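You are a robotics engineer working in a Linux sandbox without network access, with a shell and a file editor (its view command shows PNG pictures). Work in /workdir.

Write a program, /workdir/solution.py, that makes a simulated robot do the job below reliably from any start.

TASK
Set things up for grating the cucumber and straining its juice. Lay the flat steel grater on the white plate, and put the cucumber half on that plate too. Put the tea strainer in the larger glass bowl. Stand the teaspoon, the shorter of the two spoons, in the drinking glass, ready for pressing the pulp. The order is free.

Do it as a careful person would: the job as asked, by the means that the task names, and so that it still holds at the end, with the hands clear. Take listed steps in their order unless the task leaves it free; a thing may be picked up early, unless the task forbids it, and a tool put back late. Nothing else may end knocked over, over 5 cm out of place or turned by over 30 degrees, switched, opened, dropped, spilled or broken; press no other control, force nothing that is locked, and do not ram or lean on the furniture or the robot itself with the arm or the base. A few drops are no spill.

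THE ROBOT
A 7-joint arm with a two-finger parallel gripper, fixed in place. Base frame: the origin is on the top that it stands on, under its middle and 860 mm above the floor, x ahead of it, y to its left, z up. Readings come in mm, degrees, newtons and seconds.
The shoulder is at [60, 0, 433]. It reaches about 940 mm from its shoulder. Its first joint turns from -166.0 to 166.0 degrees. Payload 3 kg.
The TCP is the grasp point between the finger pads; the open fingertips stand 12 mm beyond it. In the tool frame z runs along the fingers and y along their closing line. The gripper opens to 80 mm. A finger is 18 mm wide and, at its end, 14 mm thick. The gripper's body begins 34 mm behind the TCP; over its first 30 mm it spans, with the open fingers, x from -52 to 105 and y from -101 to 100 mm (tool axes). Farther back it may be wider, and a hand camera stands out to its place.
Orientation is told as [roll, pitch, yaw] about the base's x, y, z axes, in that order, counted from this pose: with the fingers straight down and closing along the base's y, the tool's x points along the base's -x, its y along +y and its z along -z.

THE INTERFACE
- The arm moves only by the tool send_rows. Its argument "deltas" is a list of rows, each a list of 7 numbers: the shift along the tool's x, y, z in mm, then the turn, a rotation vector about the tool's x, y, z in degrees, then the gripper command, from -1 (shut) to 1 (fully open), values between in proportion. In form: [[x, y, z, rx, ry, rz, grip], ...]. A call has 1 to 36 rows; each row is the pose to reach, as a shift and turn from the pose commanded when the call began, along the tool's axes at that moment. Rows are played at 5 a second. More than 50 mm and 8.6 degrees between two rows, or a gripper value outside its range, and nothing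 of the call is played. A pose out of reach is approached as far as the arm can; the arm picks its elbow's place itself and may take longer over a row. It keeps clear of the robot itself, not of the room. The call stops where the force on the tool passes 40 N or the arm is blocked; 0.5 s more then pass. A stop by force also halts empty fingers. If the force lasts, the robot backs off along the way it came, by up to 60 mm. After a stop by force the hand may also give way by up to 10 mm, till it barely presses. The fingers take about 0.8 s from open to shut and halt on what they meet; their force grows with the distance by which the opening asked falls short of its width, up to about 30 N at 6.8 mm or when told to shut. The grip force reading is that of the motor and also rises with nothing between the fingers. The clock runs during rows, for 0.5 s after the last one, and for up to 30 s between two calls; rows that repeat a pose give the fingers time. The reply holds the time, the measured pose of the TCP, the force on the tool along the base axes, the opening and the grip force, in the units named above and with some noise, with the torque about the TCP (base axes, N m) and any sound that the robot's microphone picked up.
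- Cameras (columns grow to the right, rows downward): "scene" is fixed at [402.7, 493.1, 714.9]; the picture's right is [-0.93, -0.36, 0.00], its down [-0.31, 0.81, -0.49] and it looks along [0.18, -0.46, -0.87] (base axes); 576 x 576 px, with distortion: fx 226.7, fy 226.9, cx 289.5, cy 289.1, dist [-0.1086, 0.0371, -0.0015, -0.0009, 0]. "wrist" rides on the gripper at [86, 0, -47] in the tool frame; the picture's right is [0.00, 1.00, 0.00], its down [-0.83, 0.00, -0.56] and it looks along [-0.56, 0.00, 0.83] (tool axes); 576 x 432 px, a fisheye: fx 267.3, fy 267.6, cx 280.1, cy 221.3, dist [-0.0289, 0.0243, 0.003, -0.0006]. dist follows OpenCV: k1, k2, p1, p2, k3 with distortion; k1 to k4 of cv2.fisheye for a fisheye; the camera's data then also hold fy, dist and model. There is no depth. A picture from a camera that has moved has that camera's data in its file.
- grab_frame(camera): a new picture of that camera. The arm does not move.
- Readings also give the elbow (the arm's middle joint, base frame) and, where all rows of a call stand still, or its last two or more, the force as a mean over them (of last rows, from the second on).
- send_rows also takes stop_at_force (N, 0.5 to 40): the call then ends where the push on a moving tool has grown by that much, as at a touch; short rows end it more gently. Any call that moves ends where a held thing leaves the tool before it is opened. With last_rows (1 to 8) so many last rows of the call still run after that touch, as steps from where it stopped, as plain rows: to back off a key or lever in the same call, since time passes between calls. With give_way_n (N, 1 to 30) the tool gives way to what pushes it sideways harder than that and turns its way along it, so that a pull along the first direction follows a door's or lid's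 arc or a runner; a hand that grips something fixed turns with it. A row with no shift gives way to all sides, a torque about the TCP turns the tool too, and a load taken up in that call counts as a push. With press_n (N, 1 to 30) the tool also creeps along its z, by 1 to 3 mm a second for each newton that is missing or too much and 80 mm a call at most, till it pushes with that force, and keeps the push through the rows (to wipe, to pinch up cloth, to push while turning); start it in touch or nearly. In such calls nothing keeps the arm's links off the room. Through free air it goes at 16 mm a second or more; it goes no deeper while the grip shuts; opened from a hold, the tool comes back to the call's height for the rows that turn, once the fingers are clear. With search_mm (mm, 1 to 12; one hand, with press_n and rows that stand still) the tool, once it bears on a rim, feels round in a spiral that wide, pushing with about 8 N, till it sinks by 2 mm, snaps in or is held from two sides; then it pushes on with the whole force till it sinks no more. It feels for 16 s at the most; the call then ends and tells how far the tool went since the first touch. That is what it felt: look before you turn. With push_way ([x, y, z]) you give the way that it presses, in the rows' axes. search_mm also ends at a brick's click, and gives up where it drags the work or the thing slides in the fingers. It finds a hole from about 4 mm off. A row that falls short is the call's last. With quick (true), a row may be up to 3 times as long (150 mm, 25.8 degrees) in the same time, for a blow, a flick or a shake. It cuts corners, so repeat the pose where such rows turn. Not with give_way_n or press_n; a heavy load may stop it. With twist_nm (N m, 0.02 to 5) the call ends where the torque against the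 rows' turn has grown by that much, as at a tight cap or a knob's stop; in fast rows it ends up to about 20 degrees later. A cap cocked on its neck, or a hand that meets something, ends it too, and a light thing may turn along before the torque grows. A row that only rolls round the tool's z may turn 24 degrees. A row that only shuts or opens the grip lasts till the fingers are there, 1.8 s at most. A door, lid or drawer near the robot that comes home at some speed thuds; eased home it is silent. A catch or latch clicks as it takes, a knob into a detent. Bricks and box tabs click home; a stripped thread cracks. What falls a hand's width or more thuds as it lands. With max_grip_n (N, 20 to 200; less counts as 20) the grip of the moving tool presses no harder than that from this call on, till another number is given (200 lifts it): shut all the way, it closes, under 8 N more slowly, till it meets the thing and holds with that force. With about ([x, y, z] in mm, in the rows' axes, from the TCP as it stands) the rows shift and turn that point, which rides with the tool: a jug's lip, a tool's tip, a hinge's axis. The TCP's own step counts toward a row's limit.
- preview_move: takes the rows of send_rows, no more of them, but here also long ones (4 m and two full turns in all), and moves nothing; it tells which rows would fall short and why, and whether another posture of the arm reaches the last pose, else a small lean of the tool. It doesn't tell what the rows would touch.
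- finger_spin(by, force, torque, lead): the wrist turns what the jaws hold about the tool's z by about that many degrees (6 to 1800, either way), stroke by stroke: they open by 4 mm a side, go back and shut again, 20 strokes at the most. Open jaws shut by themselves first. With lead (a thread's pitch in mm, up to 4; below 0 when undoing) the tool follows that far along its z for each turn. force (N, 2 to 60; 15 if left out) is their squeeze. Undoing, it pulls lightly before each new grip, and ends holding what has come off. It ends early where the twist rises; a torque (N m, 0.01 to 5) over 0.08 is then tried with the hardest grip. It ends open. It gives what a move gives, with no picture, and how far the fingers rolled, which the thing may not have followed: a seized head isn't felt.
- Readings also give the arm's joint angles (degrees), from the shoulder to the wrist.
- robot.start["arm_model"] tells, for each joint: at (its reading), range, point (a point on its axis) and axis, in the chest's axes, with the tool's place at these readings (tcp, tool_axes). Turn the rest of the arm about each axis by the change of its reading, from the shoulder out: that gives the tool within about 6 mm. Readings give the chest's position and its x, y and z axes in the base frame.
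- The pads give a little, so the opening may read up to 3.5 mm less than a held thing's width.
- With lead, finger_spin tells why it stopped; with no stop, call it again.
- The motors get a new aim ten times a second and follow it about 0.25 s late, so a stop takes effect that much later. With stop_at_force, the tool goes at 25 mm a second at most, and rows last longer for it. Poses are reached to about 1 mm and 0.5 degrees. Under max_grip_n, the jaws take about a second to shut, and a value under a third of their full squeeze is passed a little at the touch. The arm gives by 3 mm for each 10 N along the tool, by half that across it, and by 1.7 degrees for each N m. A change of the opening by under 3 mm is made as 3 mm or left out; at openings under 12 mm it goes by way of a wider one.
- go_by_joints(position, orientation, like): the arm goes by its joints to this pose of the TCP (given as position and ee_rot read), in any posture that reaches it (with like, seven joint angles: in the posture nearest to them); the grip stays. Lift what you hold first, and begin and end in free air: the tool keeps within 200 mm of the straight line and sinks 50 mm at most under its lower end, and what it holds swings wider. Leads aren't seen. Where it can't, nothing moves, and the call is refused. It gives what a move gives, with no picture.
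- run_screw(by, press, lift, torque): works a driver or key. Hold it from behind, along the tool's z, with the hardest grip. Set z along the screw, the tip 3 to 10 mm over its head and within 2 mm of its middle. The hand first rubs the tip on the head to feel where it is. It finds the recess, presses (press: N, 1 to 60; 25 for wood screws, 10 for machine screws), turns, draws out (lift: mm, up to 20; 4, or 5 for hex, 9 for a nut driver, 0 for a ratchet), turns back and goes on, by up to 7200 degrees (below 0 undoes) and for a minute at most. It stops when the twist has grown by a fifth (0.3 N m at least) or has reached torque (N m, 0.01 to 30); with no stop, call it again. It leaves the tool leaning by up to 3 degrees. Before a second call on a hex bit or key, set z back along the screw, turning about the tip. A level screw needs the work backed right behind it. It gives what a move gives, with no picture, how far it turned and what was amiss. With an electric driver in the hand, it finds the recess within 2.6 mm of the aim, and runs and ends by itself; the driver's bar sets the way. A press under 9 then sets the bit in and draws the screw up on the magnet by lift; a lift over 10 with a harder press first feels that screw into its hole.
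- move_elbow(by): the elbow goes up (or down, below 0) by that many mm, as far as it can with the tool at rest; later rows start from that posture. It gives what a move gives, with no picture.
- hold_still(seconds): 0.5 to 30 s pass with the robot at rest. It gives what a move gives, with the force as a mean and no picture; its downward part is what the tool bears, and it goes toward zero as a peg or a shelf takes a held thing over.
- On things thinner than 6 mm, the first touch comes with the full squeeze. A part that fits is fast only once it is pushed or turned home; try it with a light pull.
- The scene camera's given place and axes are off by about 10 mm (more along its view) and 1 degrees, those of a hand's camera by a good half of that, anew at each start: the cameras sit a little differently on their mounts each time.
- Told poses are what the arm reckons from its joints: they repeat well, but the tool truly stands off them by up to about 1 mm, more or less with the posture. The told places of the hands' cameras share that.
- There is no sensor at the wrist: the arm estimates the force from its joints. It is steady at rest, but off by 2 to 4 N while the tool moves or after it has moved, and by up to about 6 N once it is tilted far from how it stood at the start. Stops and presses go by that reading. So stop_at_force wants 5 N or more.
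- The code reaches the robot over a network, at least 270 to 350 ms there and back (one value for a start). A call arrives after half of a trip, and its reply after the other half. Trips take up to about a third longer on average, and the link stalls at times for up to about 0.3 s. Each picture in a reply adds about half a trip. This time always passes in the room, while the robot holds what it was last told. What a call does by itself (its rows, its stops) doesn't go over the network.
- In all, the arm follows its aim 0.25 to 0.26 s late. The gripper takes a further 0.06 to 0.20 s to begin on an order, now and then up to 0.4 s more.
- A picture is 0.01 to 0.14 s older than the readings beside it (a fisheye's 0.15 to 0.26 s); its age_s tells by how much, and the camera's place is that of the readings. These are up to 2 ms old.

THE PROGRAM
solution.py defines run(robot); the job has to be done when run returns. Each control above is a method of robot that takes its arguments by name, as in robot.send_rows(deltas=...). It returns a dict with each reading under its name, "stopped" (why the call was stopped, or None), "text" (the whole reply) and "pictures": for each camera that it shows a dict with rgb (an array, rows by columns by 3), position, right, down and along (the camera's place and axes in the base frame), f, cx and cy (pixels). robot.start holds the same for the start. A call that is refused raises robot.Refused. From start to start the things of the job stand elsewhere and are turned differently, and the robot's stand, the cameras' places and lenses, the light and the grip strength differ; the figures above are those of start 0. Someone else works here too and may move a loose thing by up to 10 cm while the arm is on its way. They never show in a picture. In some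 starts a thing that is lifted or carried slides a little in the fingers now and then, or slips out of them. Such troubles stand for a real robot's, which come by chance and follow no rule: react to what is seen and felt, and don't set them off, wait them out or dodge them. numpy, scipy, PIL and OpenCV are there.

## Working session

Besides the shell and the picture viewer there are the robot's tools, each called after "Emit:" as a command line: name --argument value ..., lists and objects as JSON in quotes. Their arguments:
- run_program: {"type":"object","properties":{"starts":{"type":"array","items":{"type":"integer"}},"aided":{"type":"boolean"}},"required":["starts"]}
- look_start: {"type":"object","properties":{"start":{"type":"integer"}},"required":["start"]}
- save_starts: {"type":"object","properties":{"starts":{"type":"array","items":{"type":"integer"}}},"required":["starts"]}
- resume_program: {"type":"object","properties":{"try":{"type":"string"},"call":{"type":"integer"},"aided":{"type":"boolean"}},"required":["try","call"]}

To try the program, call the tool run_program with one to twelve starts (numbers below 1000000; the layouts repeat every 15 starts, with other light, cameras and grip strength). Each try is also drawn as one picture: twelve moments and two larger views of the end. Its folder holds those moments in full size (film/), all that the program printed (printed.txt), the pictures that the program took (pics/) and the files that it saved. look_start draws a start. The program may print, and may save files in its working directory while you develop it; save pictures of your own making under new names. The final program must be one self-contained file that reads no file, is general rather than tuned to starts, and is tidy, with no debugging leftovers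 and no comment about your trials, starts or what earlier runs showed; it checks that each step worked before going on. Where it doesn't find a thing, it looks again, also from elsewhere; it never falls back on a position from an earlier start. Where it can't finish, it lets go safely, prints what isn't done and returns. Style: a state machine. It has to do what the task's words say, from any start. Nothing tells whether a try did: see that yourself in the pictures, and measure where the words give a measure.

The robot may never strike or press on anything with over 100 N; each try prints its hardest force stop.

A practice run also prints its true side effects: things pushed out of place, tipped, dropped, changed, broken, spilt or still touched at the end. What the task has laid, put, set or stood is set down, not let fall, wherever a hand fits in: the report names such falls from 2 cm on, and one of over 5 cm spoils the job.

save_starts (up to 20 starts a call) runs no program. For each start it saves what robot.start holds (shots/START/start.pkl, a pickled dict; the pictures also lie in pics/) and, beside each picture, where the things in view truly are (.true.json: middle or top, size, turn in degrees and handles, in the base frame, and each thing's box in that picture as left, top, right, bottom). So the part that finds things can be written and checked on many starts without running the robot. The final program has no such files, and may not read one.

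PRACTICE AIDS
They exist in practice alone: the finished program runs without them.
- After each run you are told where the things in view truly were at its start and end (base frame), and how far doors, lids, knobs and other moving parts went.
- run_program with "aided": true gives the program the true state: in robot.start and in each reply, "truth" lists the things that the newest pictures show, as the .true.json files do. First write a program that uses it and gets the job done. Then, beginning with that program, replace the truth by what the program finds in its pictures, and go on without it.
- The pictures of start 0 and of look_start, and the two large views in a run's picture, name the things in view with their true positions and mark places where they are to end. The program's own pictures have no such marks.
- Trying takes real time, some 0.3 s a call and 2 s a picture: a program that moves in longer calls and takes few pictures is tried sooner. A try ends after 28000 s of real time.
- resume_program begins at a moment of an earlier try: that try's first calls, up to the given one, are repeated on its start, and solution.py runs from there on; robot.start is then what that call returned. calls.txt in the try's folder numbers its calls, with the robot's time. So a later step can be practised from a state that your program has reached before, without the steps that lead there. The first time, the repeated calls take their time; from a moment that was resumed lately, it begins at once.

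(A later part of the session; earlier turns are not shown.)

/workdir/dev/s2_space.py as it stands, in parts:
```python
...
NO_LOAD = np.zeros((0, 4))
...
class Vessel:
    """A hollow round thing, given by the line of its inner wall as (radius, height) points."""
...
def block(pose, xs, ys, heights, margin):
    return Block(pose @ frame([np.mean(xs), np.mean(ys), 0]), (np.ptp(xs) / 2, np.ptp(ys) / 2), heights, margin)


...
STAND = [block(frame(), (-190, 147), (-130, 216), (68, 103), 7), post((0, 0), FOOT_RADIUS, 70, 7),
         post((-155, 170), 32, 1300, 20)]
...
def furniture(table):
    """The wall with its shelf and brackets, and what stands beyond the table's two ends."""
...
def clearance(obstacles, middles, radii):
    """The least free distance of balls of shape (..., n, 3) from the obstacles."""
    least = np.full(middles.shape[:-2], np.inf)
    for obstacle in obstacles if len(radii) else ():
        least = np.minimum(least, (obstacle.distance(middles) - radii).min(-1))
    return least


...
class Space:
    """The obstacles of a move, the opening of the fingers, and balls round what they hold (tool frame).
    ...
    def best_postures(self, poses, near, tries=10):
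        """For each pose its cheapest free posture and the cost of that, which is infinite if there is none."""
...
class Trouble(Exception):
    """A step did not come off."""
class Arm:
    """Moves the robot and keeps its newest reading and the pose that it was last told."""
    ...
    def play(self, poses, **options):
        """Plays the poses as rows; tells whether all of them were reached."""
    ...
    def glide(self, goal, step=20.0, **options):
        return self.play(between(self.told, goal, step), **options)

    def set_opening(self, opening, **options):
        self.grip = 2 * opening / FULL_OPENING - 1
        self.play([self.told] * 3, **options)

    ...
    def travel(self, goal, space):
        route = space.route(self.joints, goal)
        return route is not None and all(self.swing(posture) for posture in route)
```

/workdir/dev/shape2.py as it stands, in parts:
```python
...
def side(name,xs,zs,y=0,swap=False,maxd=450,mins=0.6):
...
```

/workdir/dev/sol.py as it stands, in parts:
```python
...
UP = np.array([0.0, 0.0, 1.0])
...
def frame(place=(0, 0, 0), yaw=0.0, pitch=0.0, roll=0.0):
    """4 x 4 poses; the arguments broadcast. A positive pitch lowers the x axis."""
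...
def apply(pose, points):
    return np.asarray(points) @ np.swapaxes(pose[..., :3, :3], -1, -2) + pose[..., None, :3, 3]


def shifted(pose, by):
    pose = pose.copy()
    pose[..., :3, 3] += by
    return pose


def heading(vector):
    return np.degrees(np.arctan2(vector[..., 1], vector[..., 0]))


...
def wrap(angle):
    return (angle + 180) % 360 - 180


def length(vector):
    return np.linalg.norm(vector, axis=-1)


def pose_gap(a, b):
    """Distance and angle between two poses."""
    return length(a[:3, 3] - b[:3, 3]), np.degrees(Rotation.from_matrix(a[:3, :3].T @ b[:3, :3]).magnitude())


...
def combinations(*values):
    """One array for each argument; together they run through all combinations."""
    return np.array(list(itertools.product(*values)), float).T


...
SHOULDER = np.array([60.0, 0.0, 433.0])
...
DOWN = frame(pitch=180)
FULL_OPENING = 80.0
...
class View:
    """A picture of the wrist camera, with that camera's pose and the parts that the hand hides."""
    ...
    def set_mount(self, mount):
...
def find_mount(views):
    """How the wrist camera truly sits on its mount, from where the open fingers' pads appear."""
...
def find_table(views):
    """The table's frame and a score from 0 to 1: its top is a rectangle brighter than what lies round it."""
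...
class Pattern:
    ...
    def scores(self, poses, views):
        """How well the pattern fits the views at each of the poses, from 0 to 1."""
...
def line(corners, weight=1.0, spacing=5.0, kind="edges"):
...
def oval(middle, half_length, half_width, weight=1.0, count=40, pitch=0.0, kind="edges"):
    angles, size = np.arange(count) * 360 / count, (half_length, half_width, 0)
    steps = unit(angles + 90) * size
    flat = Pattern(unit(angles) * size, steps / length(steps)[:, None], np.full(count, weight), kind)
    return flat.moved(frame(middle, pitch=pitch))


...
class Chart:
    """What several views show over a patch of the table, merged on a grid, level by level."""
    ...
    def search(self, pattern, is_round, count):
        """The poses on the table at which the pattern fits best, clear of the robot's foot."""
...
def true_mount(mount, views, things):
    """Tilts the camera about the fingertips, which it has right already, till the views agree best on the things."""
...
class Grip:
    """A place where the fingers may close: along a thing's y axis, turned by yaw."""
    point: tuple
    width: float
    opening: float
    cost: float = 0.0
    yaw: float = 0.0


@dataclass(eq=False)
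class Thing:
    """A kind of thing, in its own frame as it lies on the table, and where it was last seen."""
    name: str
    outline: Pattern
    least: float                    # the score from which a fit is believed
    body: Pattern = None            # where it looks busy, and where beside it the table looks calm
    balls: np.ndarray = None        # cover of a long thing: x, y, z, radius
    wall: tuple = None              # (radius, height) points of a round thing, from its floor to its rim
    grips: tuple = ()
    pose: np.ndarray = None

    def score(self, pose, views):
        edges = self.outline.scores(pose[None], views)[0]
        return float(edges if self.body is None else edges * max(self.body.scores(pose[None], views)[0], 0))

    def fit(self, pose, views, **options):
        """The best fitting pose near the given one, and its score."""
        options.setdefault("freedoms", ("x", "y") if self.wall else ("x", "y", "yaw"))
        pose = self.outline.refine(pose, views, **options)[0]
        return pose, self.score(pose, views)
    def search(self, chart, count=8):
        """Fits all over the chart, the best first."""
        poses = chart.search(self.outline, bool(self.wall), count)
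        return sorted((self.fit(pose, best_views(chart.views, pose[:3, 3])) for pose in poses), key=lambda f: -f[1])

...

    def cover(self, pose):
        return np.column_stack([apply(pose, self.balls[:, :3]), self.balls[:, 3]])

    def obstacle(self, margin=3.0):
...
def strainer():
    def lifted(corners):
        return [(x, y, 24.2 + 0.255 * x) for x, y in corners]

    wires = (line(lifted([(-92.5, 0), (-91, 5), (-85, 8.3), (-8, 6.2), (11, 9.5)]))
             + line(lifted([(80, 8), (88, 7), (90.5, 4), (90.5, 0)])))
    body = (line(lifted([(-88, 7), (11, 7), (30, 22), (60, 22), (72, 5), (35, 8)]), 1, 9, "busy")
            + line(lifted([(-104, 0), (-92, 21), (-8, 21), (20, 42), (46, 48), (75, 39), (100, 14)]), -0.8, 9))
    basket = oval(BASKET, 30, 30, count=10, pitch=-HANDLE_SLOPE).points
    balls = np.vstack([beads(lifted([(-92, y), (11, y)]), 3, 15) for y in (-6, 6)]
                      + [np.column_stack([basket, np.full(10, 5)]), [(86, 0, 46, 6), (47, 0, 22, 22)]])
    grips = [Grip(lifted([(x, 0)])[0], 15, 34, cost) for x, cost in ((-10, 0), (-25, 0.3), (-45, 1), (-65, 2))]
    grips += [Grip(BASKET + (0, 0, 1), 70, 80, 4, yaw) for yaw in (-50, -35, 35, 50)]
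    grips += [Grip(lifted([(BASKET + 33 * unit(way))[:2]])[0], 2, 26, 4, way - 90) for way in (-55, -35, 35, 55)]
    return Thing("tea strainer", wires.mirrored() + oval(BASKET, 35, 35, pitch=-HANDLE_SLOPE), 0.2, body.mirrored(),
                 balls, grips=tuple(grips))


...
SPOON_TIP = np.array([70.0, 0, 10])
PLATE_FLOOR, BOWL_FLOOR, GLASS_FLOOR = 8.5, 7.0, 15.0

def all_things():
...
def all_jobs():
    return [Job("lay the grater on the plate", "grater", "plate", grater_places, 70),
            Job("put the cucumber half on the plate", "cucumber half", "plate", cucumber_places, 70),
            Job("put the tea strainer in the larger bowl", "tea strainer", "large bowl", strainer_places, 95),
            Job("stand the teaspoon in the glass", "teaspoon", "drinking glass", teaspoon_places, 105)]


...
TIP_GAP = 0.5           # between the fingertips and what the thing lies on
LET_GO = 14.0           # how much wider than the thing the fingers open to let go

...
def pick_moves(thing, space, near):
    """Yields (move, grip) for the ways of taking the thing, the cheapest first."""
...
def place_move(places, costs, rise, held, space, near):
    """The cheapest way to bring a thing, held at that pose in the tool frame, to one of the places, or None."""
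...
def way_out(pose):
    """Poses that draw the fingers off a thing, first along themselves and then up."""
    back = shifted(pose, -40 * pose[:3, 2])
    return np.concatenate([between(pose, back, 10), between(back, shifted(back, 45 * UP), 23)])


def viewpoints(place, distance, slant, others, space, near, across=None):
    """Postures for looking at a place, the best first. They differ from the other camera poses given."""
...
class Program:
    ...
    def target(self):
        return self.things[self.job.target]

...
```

```bash
cd /workdir/dev && cat > s7_run.py <<'E'


# ---------------------------------------------------------------- what the robot knows of the table

class Scene:
    """Takes pictures, and keeps where the table and the things are and what the hand holds."""

    def __init__(self, arm):
        self.arm, self.things = arm, all_things()
        self.mount, self.table = frame(), None
        self.overview, self.guesses, self.surveys = [], {}, 0
        self.carried, self.held = None, None        # the thing in the hand, and its pose in the tool frame

    def space(self, without=None, hollow=None):
        """The free space as far as it is known, with the hand as it is."""
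        if self.table is None:
            return Space([])
        obstacles, vessels = furniture(self.table), []
        for thing in self.things.values():
            if thing is hollow:
                vessels.append(Vessel(thing.pose[:3, 3], thing.wall, 1.0))
            elif thing.pose is not None and thing not in (without, self.carried):
                obstacles.append(thing.obstacle())
        bowl, bottle = self.things["large bowl"].pose, self.things["bottle"].pose
        gap = -2000 if bowl is None else (np.linalg.inv(self.table) @ bowl)[0, 3]
        height = BOTTLE_HEIGHT if bowl is None or bottle is None else JAR_HEIGHT
        zones = [block(self.table, xs, (BACK_ROW, 400), (-50, height), 3)
                 for xs in ((-3000, gap - 125), (gap + 125, 3000))]
        if not self.overview:
            zones.append(block(self.table, (-750, 750), (-400, 400), (-50, BOTTLE_HEIGHT), 3))
        load = NO_LOAD if self.carried is None else self.carried.cover(self.held)
        return Space(obstacles, zones, vessels, self.arm.width, load)

    def picture(self):
        picture = self.arm.robot.grab_frame(camera="wrist")["pictures"]["wrist"]
        return View(picture, self.arm.pose, self.arm.width, self.mount)

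    def look(self, place, distance, slants, across=None):
        """Views of a place, one for each slant, each from another side."""
        views, space = [], self.space()
        for slant in slants:
            others = [view.pose for view in views]
            if any(self.arm.travel(joints, space) for joints in
                   viewpoints(place, distance, slant, others, space, self.arm.joints, across)):
                views.append(self.picture())
        return views

    def look_round(self, ways):
        """Views all round, with the hand drawn in so far that it needs no knowledge of the room."""
        def drawn_in(way):
            return frame(SHOULDER * (1, 1, 0), way) @ frame([340, 0, 320], 0, -10) @ DOWN

        arm, views, space = self.arm, [], Space([])
        now = heading(arm.pose[:3, 3] - SHOULDER)
        arm.glide(shifted(arm.pose, drawn_in(now)[:3, 3] - arm.pose[:3, 3]), 40)
        for way in sorted(ways, reverse=bool(now > 0)):
            joints, costs = space.best_postures(drawn_in(way)[None], arm.joints)
            if np.isfinite(costs[0]) and arm.travel(joints[0], space):
                views.append(self.picture())
        return views

    def survey(self):
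        """Looks over all of the table that is in reach, each time from other places, and finds the things."""
        offset, views = 90 * (self.surveys % 2), []
        for row, y in enumerate((-270, -30, 200)):
            for x in np.array((-560, -320, -80, 160, 380))[::-1 if row % 2 else 1] + offset:
                place = apply(self.table, [(x, y, 0)])[0]
                if 230 < length(place) and length(place - SHOULDER * (1, 1, 0)) < 1000 and x > -500:
                    views += self.look(place, 310, [20 * (self.surveys % 3)])
        if len(views) < 3:
            raise Trouble("the table could not be looked over")
        chart = Chart(views, self.table @ frame([-50, 0, 0]), (640, 420))
        fits = {thing: thing.search(chart) for thing in self.things.values() if not thing.placed}
        for thing, found in fits.items():
            thing.pose = found[0][0] if found[0][1] >= thing.least else None
            self.guesses[thing] = [pose for pose, score in found if score >= 0.4 * thing.least]
        marks = [self.things[name] for name in ("plate", "drinking glass", "grater")]
        marks = [thing for thing in marks if thing.pose is not None]
        if marks and not self.overview:
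            self.mount = true_mount(self.mount, views, marks)
        self.overview, self.surveys = views, self.surveys + 1

    def find(self, thing):
        """Looks closely where the thing was last seen, then where else it might be. Tells whether it was found."""
        seen = []
        guesses = ([] if thing.pose is None else [thing.pose]) + self.guesses.get(thing, [])
        while guesses and len(seen) < 4:
            guess = guesses.pop(0)
            middle = thing.middle(guess)
            if any(length(middle - place) < 50 for place in seen):
                continue
            seen.append(middle)
            views = self.look(middle, thing.view_distance(), (0, 25), None if thing.wall else guess[:3, 0])
            if not views:
                continue
            pose, score = thing.search(Chart(views, frame(guess[:3, 3] * (1, 1, 0)), (150, 150)))[0]
            note("find", thing.name, pose, score)
            if length(thing.middle(pose) - middle) >= 50 and score >= 0.5 * thing.least:
                guesses.insert(0, pose)
            elif score >= thing.least:
                thing.pose = pose
                return True
        return False

    def track(self, thing, view):
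        """Follows a thing that should be where it was; returns how it has shifted, or None if it has left."""
        pose, score = thing.search(Chart([view], frame(thing.pose[:3, 3] * (1, 1, 0)), (110, 110)), 4)[0]
        note("track", thing.name, pose, score)
        if thing.outline.kind == "green" and pose[:3, 0] @ thing.pose[:3, 0] < 0:
            pose = pose @ frame(yaw=180)
        distance, angle = pose_gap(pose, thing.pose)
        if score < 0.7 * thing.least or distance > 12 or angle > 12:
            return None
        shift, thing.pose = pose @ np.linalg.inv(thing.pose), pose
        return shift

    def parking_places(self, thing):
        """Poses on clear table at a handy distance, and their costs."""
        x, y, yaw = combinations(range(-450, 451, 50), range(-280, 121, 50), range(0, 360, 30))
        places = self.table @ frame(np.column_stack([x, y, 0 * x]), yaw)
        outward = places[:, :3, 3] - SHOULDER * (1, 1, 0)
        keep = (length(outward) > 300) & (length(outward) < 680)
        places, outward = places[keep], outward[keep]
        reach = thing.outline.reach()
        ground = (oval((0, 0, 3), reach + 15, 50, kind="busy") + oval((0, 0, 3), reach, 25, count=30)
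                  + line([(-reach, 0, 3), (reach, 0, 3)], spacing=10))
        tall = [other.obstacle() for other in self.things.values() if other is not thing and other.pose is not None]
        room = clearance(tall + STAND, apply(places, [(-40, 0, 70), (0, 0, 70)]), np.zeros(2))
        costs = (60 * ground.scores(places, self.overview) + ((length(outward) - 500) / 150) ** 2
                 + (wrap(heading(places[:, :2, 0]) - heading(outward)) / 100) ** 2
                 + 4 * np.maximum(0, 1 - room / 130) ** 2 + length(places[:, :3, 3] - thing.pose[:3, 3]) / 250)
        best = np.argsort(costs)[:200]
        return shifted(places[best], 0.5 * UP), costs[best]


# ---------------------------------------------------------------- the program

class State(Enum):
    ORIENT = auto()         # find the camera's mount and the table
    SURVEY = auto()         # look over the table for all things
    CHOOSE = auto()         # take up the next job that isn't done
    LOCATE = auto()         # look closely at the job's target and thing
    APPROACH = auto()       # plan, and hover over the thing
    GRASP = auto()          # take it and lift it
    CARRY = auto()          # hover over its place
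    PLACE = auto()          # set it down and draw back
    CHECK = auto()          # see whether it lies as asked
    RECOVER = auto()        # get the hand free after a trouble
    FINISH = auto()
    END = auto()


MAX_TRIES = 7


class Program:
    """The state machine. Each state is the method of its name, which returns the next state."""

    def __init__(self, robot):
        self.arm = Arm(robot)
        self.scene = Scene(self.arm)
        self.jobs = all_jobs()
        self.job = self.thing = self.target = self.move = self.grip = None
        self.parking = False        # whether the thing is on its way to a handier spot, not to its target

    def run(self):
        state = State.ORIENT
        while state is not State.END:
            note("state", state.name, self)
            try:
                state = getattr(self, state.name.lower())()
            except Trouble as trouble:
                print(f"{state.name}: {trouble}")
                state = State.RECOVER

    def placing(self, held, grip, near, places):
        """The best move that sets the thing down at one of the places, if held so; or None."""
        space = replace(self.scene.space(self.thing, None if self.parking else self.target),
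                        opening=min(grip.width + LET_GO, FULL_OPENING), load=self.thing.cover(held))
        return place_move(*places, 75 if self.parking else self.job.rise, held, space, near)

    def places(self):
        if self.parking:
            return self.scene.parking_places(self.thing)
        places, costs = self.job.places()
        return frame(self.target.pose[:3, 3]) @ places, costs

    def plan(self):
        """The pick that is cheapest together with its placing, as (cost, move, grip)."""
        best, places = (np.inf, None, None), self.places()
        for count, (move, grip) in enumerate(pick_moves(self.thing, self.scene.space(self.thing), self.arm.joints)):
            if move.cost + 0.5 + places[1].min() > best[0] or count > (60 if best[1] is None else 25):
                break
            if grip.for_parking and not self.parking:
                continue
            placing = self.placing(np.linalg.inv(move.pose) @ self.thing.pose, grip, move.posture, places)
            if placing is not None and move.cost + placing.cost < best[0]:
                best = move.cost + placing.cost, move, grip
        return best

    def orient(self):
        views = []
        for ways in ((-90, -30, 30, 90), (-60, 0, 60)):
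            views += self.scene.look_round(ways)
            mount = find_mount(views) if views else None
            if mount is not None:
                for view in views:
                    view.set_mount(mount)
                table, score = find_table(views)
                note("table", table, score)
                if score > 0.9:
                    self.scene.mount, self.scene.table = mount, table
                    return State.SURVEY
        print("The table was not found.")
        return State.FINISH

    def survey(self):
        self.scene.survey()
        return State.CHOOSE

    def choose(self):
        waiting = [job for job in self.jobs if not job.done and job.tries < MAX_TRIES]
        if not waiting:
            return State.FINISH
        self.job = waiting[0]
        self.job.tries += 1
        self.thing, self.target = self.scene.things[self.job.thing], self.scene.things[self.job.target]
        return State.LOCATE

    def locate(self):
        self.arm.set_opening(FULL_OPENING)
        for thing in (self.target, self.thing):
            if not self.scene.find(thing):
                print(f"The {thing.name} is not where it was thought to be.")
                return State.SURVEY
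        return State.APPROACH

    def approach(self):
        self.parking = False
        cost, self.move, self.grip = self.plan()
        if cost > AWKWARD:
            self.parking = True
            parked = self.plan()
            self.parking = parked[0] < cost
            if self.parking:
                cost, self.move, self.grip = parked
        note("plan", cost, self)
        if self.move is None:
            raise Trouble(f"no way to take the {self.thing.name}")
        if not self.arm.travel(self.move.posture, self.scene.space()):
            raise Trouble(f"no way to the {self.thing.name}")
        shift = self.scene.track(self.thing, self.scene.picture())
        if shift is None:
            raise Trouble(f"the {self.thing.name} has moved")
        self.move.pose, self.move.hover = shift @ self.move.pose, shift @ self.move.hover
        return State.GRASP

    def grasp(self):
        arm, move = self.arm, self.move
        arm.set_opening(self.grip.opening)
        arm.glide(move.hover)
        arm.glide(move.pose, 10, stop_at_force=TOUCH)
        note("down", self)
        if pose_gap(arm.pose, move.pose)[0] > 3.5:
            raise Trouble(f"the fingers did not get down to the {self.thing.name}")
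        arm.set_opening(0)
        note("shut", self)
        if not self.holding():
            raise Trouble(f"the fingers missed the {self.thing.name}")
        self.scene.carried, self.scene.held = self.thing, np.linalg.inv(arm.pose) @ self.thing.pose
        arm.glide(move.hover, 12)
        if not self.holding():
            raise Trouble(f"the {self.thing.name} slipped out")
        note("held", self, self.scene.picture())
        return State.CARRY

    def holding(self):
        return self.arm.grip == -1 and max(0.5, 0.6 * self.grip.width - 3) < self.arm.width < self.grip.width + 8

    def carry(self):
        arm, scene = self.arm, self.scene
        self.move = self.placing(scene.held, self.grip, arm.joints, self.places())
        if self.move is None:
            raise Trouble(f"no way to set the {self.thing.name} down")
        if not arm.travel(self.move.posture, scene.space()) or not self.holding():
            raise Trouble(f"the {self.thing.name} did not get to its place")
        view = scene.picture()
        note("held", self, view)
        if not self.parking:
            shift = scene.track(self.target, view)
            if shift is None:
                raise Trouble(f"the {self.target.name} has moved")
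            self.move.pose, self.move.hover = shift @ self.move.pose, shift @ self.move.hover
        return State.PLACE

    def place(self):
        arm, move, scene = self.arm, self.move, self.scene
        arm.glide(move.hover)
        arm.glide(move.pose, 10, stop_at_force=TOUCH)
        note("down", self)
        if pose_gap(arm.pose, move.pose)[0] > 12 or not self.holding():
            raise Trouble(f"the {self.thing.name} did not get down")
        note("held", self, self.scene.picture())
        self.thing.pose, scene.carried = arm.pose @ scene.held, None
        arm.set_opening(min(self.grip.width + LET_GO, FULL_OPENING))
        arm.play(way_out(arm.told), stop_at_force=2 * TOUCH)
        return State.CHOOSE if self.parking else State.CHECK

    def check(self):
        self.arm.set_opening(FULL_OPENING)
        views = self.scene.look(self.thing.middle(), 230, (0, 35))
        note("check", self, views)
        self.job.done = self.thing.placed = True
        return State.CHOOSE

    def recover(self):
        arm, scene = self.arm, self.scene
        if scene.carried is not None and not self.holding():
            self.thing.pose, scene.carried = frame((arm.pose @ scene.held)[:3, 3] * (1, 1, 0)), None
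        if scene.carried is None and arm.grip < 1:
            arm.set_opening(self.grip.opening)
        if self.move is not None and arm.pose[2, 3] < self.move.hover[2, 3] - 5 and pose_gap(arm.pose, self.move.pose)[0] < 130:
            arm.glide(self.move.hover)
        if scene.carried is None:
            return State.CHOOSE
        self.job.tries += 1
        if self.job.tries > MAX_TRIES + 2:
            return State.FINISH
        self.parking = self.job.tries > MAX_TRIES or self.move is None or not scene.find(self.target)
        return State.CARRY

    def finish(self):
        for job in self.jobs:
            print("Done:" if job.done else "Not done:", job.words)
        return State.END


def run(robot):
    Program(robot).run()
E
python - <<'E'
s=open('s5_models.py').read()
s=s.replace("    yaw: float = 0.0\n","    yaw: float = 0.0\n    for_parking: bool = False       # good only for moving the thing to where it can be taken better\n")
s=s.replace("70, 80, 4, yaw)","70, 80, 2, yaw, True)").replace("2, 26, 4, way - 90)","2, 26, 3, way - 90, True)").replace("for way in (-55, -35, 35, 55)]","\n              for way in (-55, -35, 35, 55)]").replace("True) \n","True)\n")
s=s.replace("    pose: np.ndarray = None\n","    pose: np.ndarray = None\n    placed: bool = False\n")
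s=s.replace("    def cover(self","    def view_distance(self):\n        return 150 + 0.8 * self.outline.reach()\n\n    def cover(self")
s=s.replace("PLATE_FLOOR, BOWL_FLOOR","BACK_ROW, JAR_HEIGHT, BOTTLE_HEIGHT = 232.0, 98.0, 155.0       # jars and a bottle stand along the wall\nPLATE_FLOOR, BOWL_FLOOR")
open('s5_models.py','w').write(s)
s=open('s6_plan.py').read()
s=s.replace("LET_GO = 14.0 ","TOUCH = 8.0             # N, at which a way down ends\nAWKWARD = 8.0           # the cost of a plan from which it may be better to move the thing and take it anew\nLET_GO = 14.0 ")
open('s6_plan.py','w').write(s)
E
cat > dev_tail.py <<'E'


# ---- dev only
import pickle, time, builtins, traceback, zlib
def print(*a): builtins.print(*a,file=open("log.txt","a"))
NAMES={'spoon':'tablespoon','large glass bowl':'large bowl','tumbler':'drinking glass','small glass bowl':'small bowl','dip dish':'dish','rose water bottle':'bottle'}
TRUTH={}; REC=[]; CALLS=[0]; T0=time.time(); LASTPIC=[None]
def r1(x): return np.round(np.asarray(x,float),1).tolist()
def terr(name,pose):
    t=TRUTH.get(name)
    if t is None: return ''
    return f"true {t['centre']} yaw {t.get('yaw')} tilt {t.get('tilt')} z{t.get('foot_top_z')} err {length(pose[:2,3]-t['centre'][:2]):.1f}"
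def note(what,*a):
    if what=='state':
        p=a[1]; print(f"== {a[0]} {p.job.thing if p.job else ''} call {CALLS[0]} t {p.arm.reading['t']:.0f} real {time.time()-T0:.0f}")
        if a[0]=='CHOOSE' and p.job is None:
            for n,t in p.scene.things.items(): print('   ',n,None if t.pose is None else (r1(t.pose[:2,3]),terr(n,t.pose)))
    elif what in('find','track'): print('  ',what,a[0],r1(a[1][:3,3]),r1(heading(a[1][:2,0])),'score',round(a[2],2),terr(a[0],a[1]),'pic',LASTPIC[0])
    elif what=='plan':
        p=a[1]
        if p.move is not None:
            g=np.linalg.inv(p.thing.pose)@p.move.pose; z=g[:3,2]
            print('   plan',round(a[0],1),'parking',p.parking,r1(p.grip.point),p.grip.width,p.grip.yaw,f"a{np.degrees(np.arctan2(z[0],-z[2])):.0f} b{np.degrees(np.arcsin(z[1])):.0f} cam{'+' if g[0,0]>0 else '-'}",r1(p.move.posture))
    elif what in('down','shut'):
        p=a[0]; r=p.arm.reading; print('  ',what,'off',r1(p.arm.pose[:3,3]-p.move.pose[:3,3]),'F',r['wrist_force'],'w',r['width'],'gf',r['grip_force'],r['stopped'])
    elif what=='held':
        p=a[0]; W=p.arm.pose@p.scene.held; print('   held w',p.arm.width,'pred',r1(apply(W,[[0,0,{'grater':2,'cucumber half':19,'tea strainer':24,'teaspoon':7}[p.thing.name]]])[0]),r1(heading(W[:2,0])),'tilt',r1(np.degrees(np.arccos(np.clip(W[2,2],-1,1)))),terr(p.thing.name,W),'pic',LASTPIC[0])
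        REC.append(dict(what='held',name=p.thing.name,held=p.scene.held,pic=LASTPIC[0]))
    elif what=='check':
        p=a[0]; print('   check',r1(p.thing.pose[:3,3]),terr(p.thing.name,p.thing.pose),'target',r1(p.target.pose[:3,3]),'pic',LASTPIC[0])
        REC.append(dict(what='check',name=p.thing.name,pose=p.thing.pose,target=p.target.pose,pic=LASTPIC[0],n=len(a[1])))
    else: print('  ',what,*[r1(x) if isinstance(x,(np.ndarray,float,np.floating)) else x for x in a])
class Spy:
    def __init__(s,r): s.r=r; s.start=r.start; s.Refused=r.Refused; s.pics=[]; s.prog=None
    def __getattr__(s,n):
        def f(**k):
            CALLS[0]+=1; g=getattr(s.r,n)(**k)
            for t in g.get('truth') or []:
                if 'centre' not in t: continue
                nm=NAMES.get(t['name'],t['name']); o=TRUTH.get(nm)
                if o and length(np.array(o['centre'])-t['centre'])>4 and s.prog.scene.carried is not s.prog.scene.things.get(nm,0): print('   (truth:',nm,'moved',o['centre'],'->',t['centre'],'tilt',t.get('tilt'),'tcp',r1(s.prog.arm.pose[:3,3]),')')
                TRUTH[nm]=t
            if g.get('stopped'): print('   !!',n,'call',CALLS[0],g['stopped'],g.get('position'),'w',g.get('width'))
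            if 'sound' in g.get('text','').lower() or 'thud' in g.get('text','').lower(): print('   sound:',[l for l in g['text'].splitlines() if 'sound' in l.lower() or 'thud' in l.lower()])
            if n=='grab_frame':
                p=dict(g['pictures'][k['camera']]); p['rgb']=cv2.imencode('.png',p['rgb'])[1]; LASTPIC[0]=len(s.pics)
                s.pics.append(dict(pic=p,pose=s.prog.arm.pose,width=s.prog.arm.width,truth=g.get('truth'),call=CALLS[0]))
            return g
        return f
def run(robot):
    spy=Spy(robot); P=spy.prog=Program(spy)
    try: P.run()
    except Exception: print(traceback.format_exc())
    pickle.dump(dict(pics=spy.pics,rec=REC,mount=P.scene.mount,table=P.scene.table),open('rec.pkl','wb'))
E
cat > build.sh <<'E'
#!/bin/sh
cd /workdir/dev; cat s1_arm.py s2_space.py s3_sight.py s4_*.py s5_*.py s6_*.py s7_*.py > sol.py
cat sol.py dev_tail.py > ../solution.py
echo "def note(*a): pass" >> sol.py
python -m py_compile ../solution.py
E
./build.sh; rm -rf ../__pycache__
```

```text
(no output)
```

Emit:
run_program --starts '[0]' --aided true

```text
start 0: the program ran to its end; ended at 592 s after 300 calls; force stops 0; side effects: none; picture: runs/007_start0/film.png
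truly, at the start (base frame, mm): grater middle [730.0, 50.0, 2.0], turned -9.0 degrees; plate middle [462.0, 289.0, 11.0], turned -168.0 degrees; cucumber half middle [565.0, -62.0, 19.0], turned -127.0 degrees; tea strainer middle [421.0, 100.0, 24.0], turned -177.0 degrees; large glass bowl middle [203.0, 461.0, 35.0], turned -5.0 degrees; teaspoon middle [823.0, 24.0, 7.0], turned -89.0 degrees; tumbler middle [780.0, 324.0, 46.0], turned -42.0 degrees
truly, at the end (base frame, mm): grater middle [508.0, 275.0, 18.0], turned 46.0 degrees; plate middle [462.0, 289.0, 11.0], turned -168.0 degrees; cucumber half middle [433.0, 239.0, 25.0], turned -90.0 degrees; tea strainer middle [198.0, 423.0, 57.0], turned 80.0 degrees; large glass bowl middle [203.0, 461.0, 35.0], turned -5.0 degrees; teaspoon middle [833.0, 22.0, 7.0], turned -98.0 degrees; tumbler middle [780.0, 324.0, 46.0], turned -42.0 degrees; mask brush middle [946.0, 203.0, 4.0], turned 98.0 degrees; spoon middle [885.0, 222.0, 9.0], turned 93.0 degrees; kitchen scale middle [1110.0, 242.0, 9.0], turned -4.0 degrees; kitchen scale tare button middle [1159.0, 152.0, 19.0], slid to -0.0 (shut 0.0, open 2.0); dip dish middle [990.0, 442.0, 15.0], turned 0.0 degrees
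truly, parts that move: kitchen scale tare button slides from 0 (shut) to 2 (open) mm: -0 at the start, -0 to -0 on the way, -0 at the end
```

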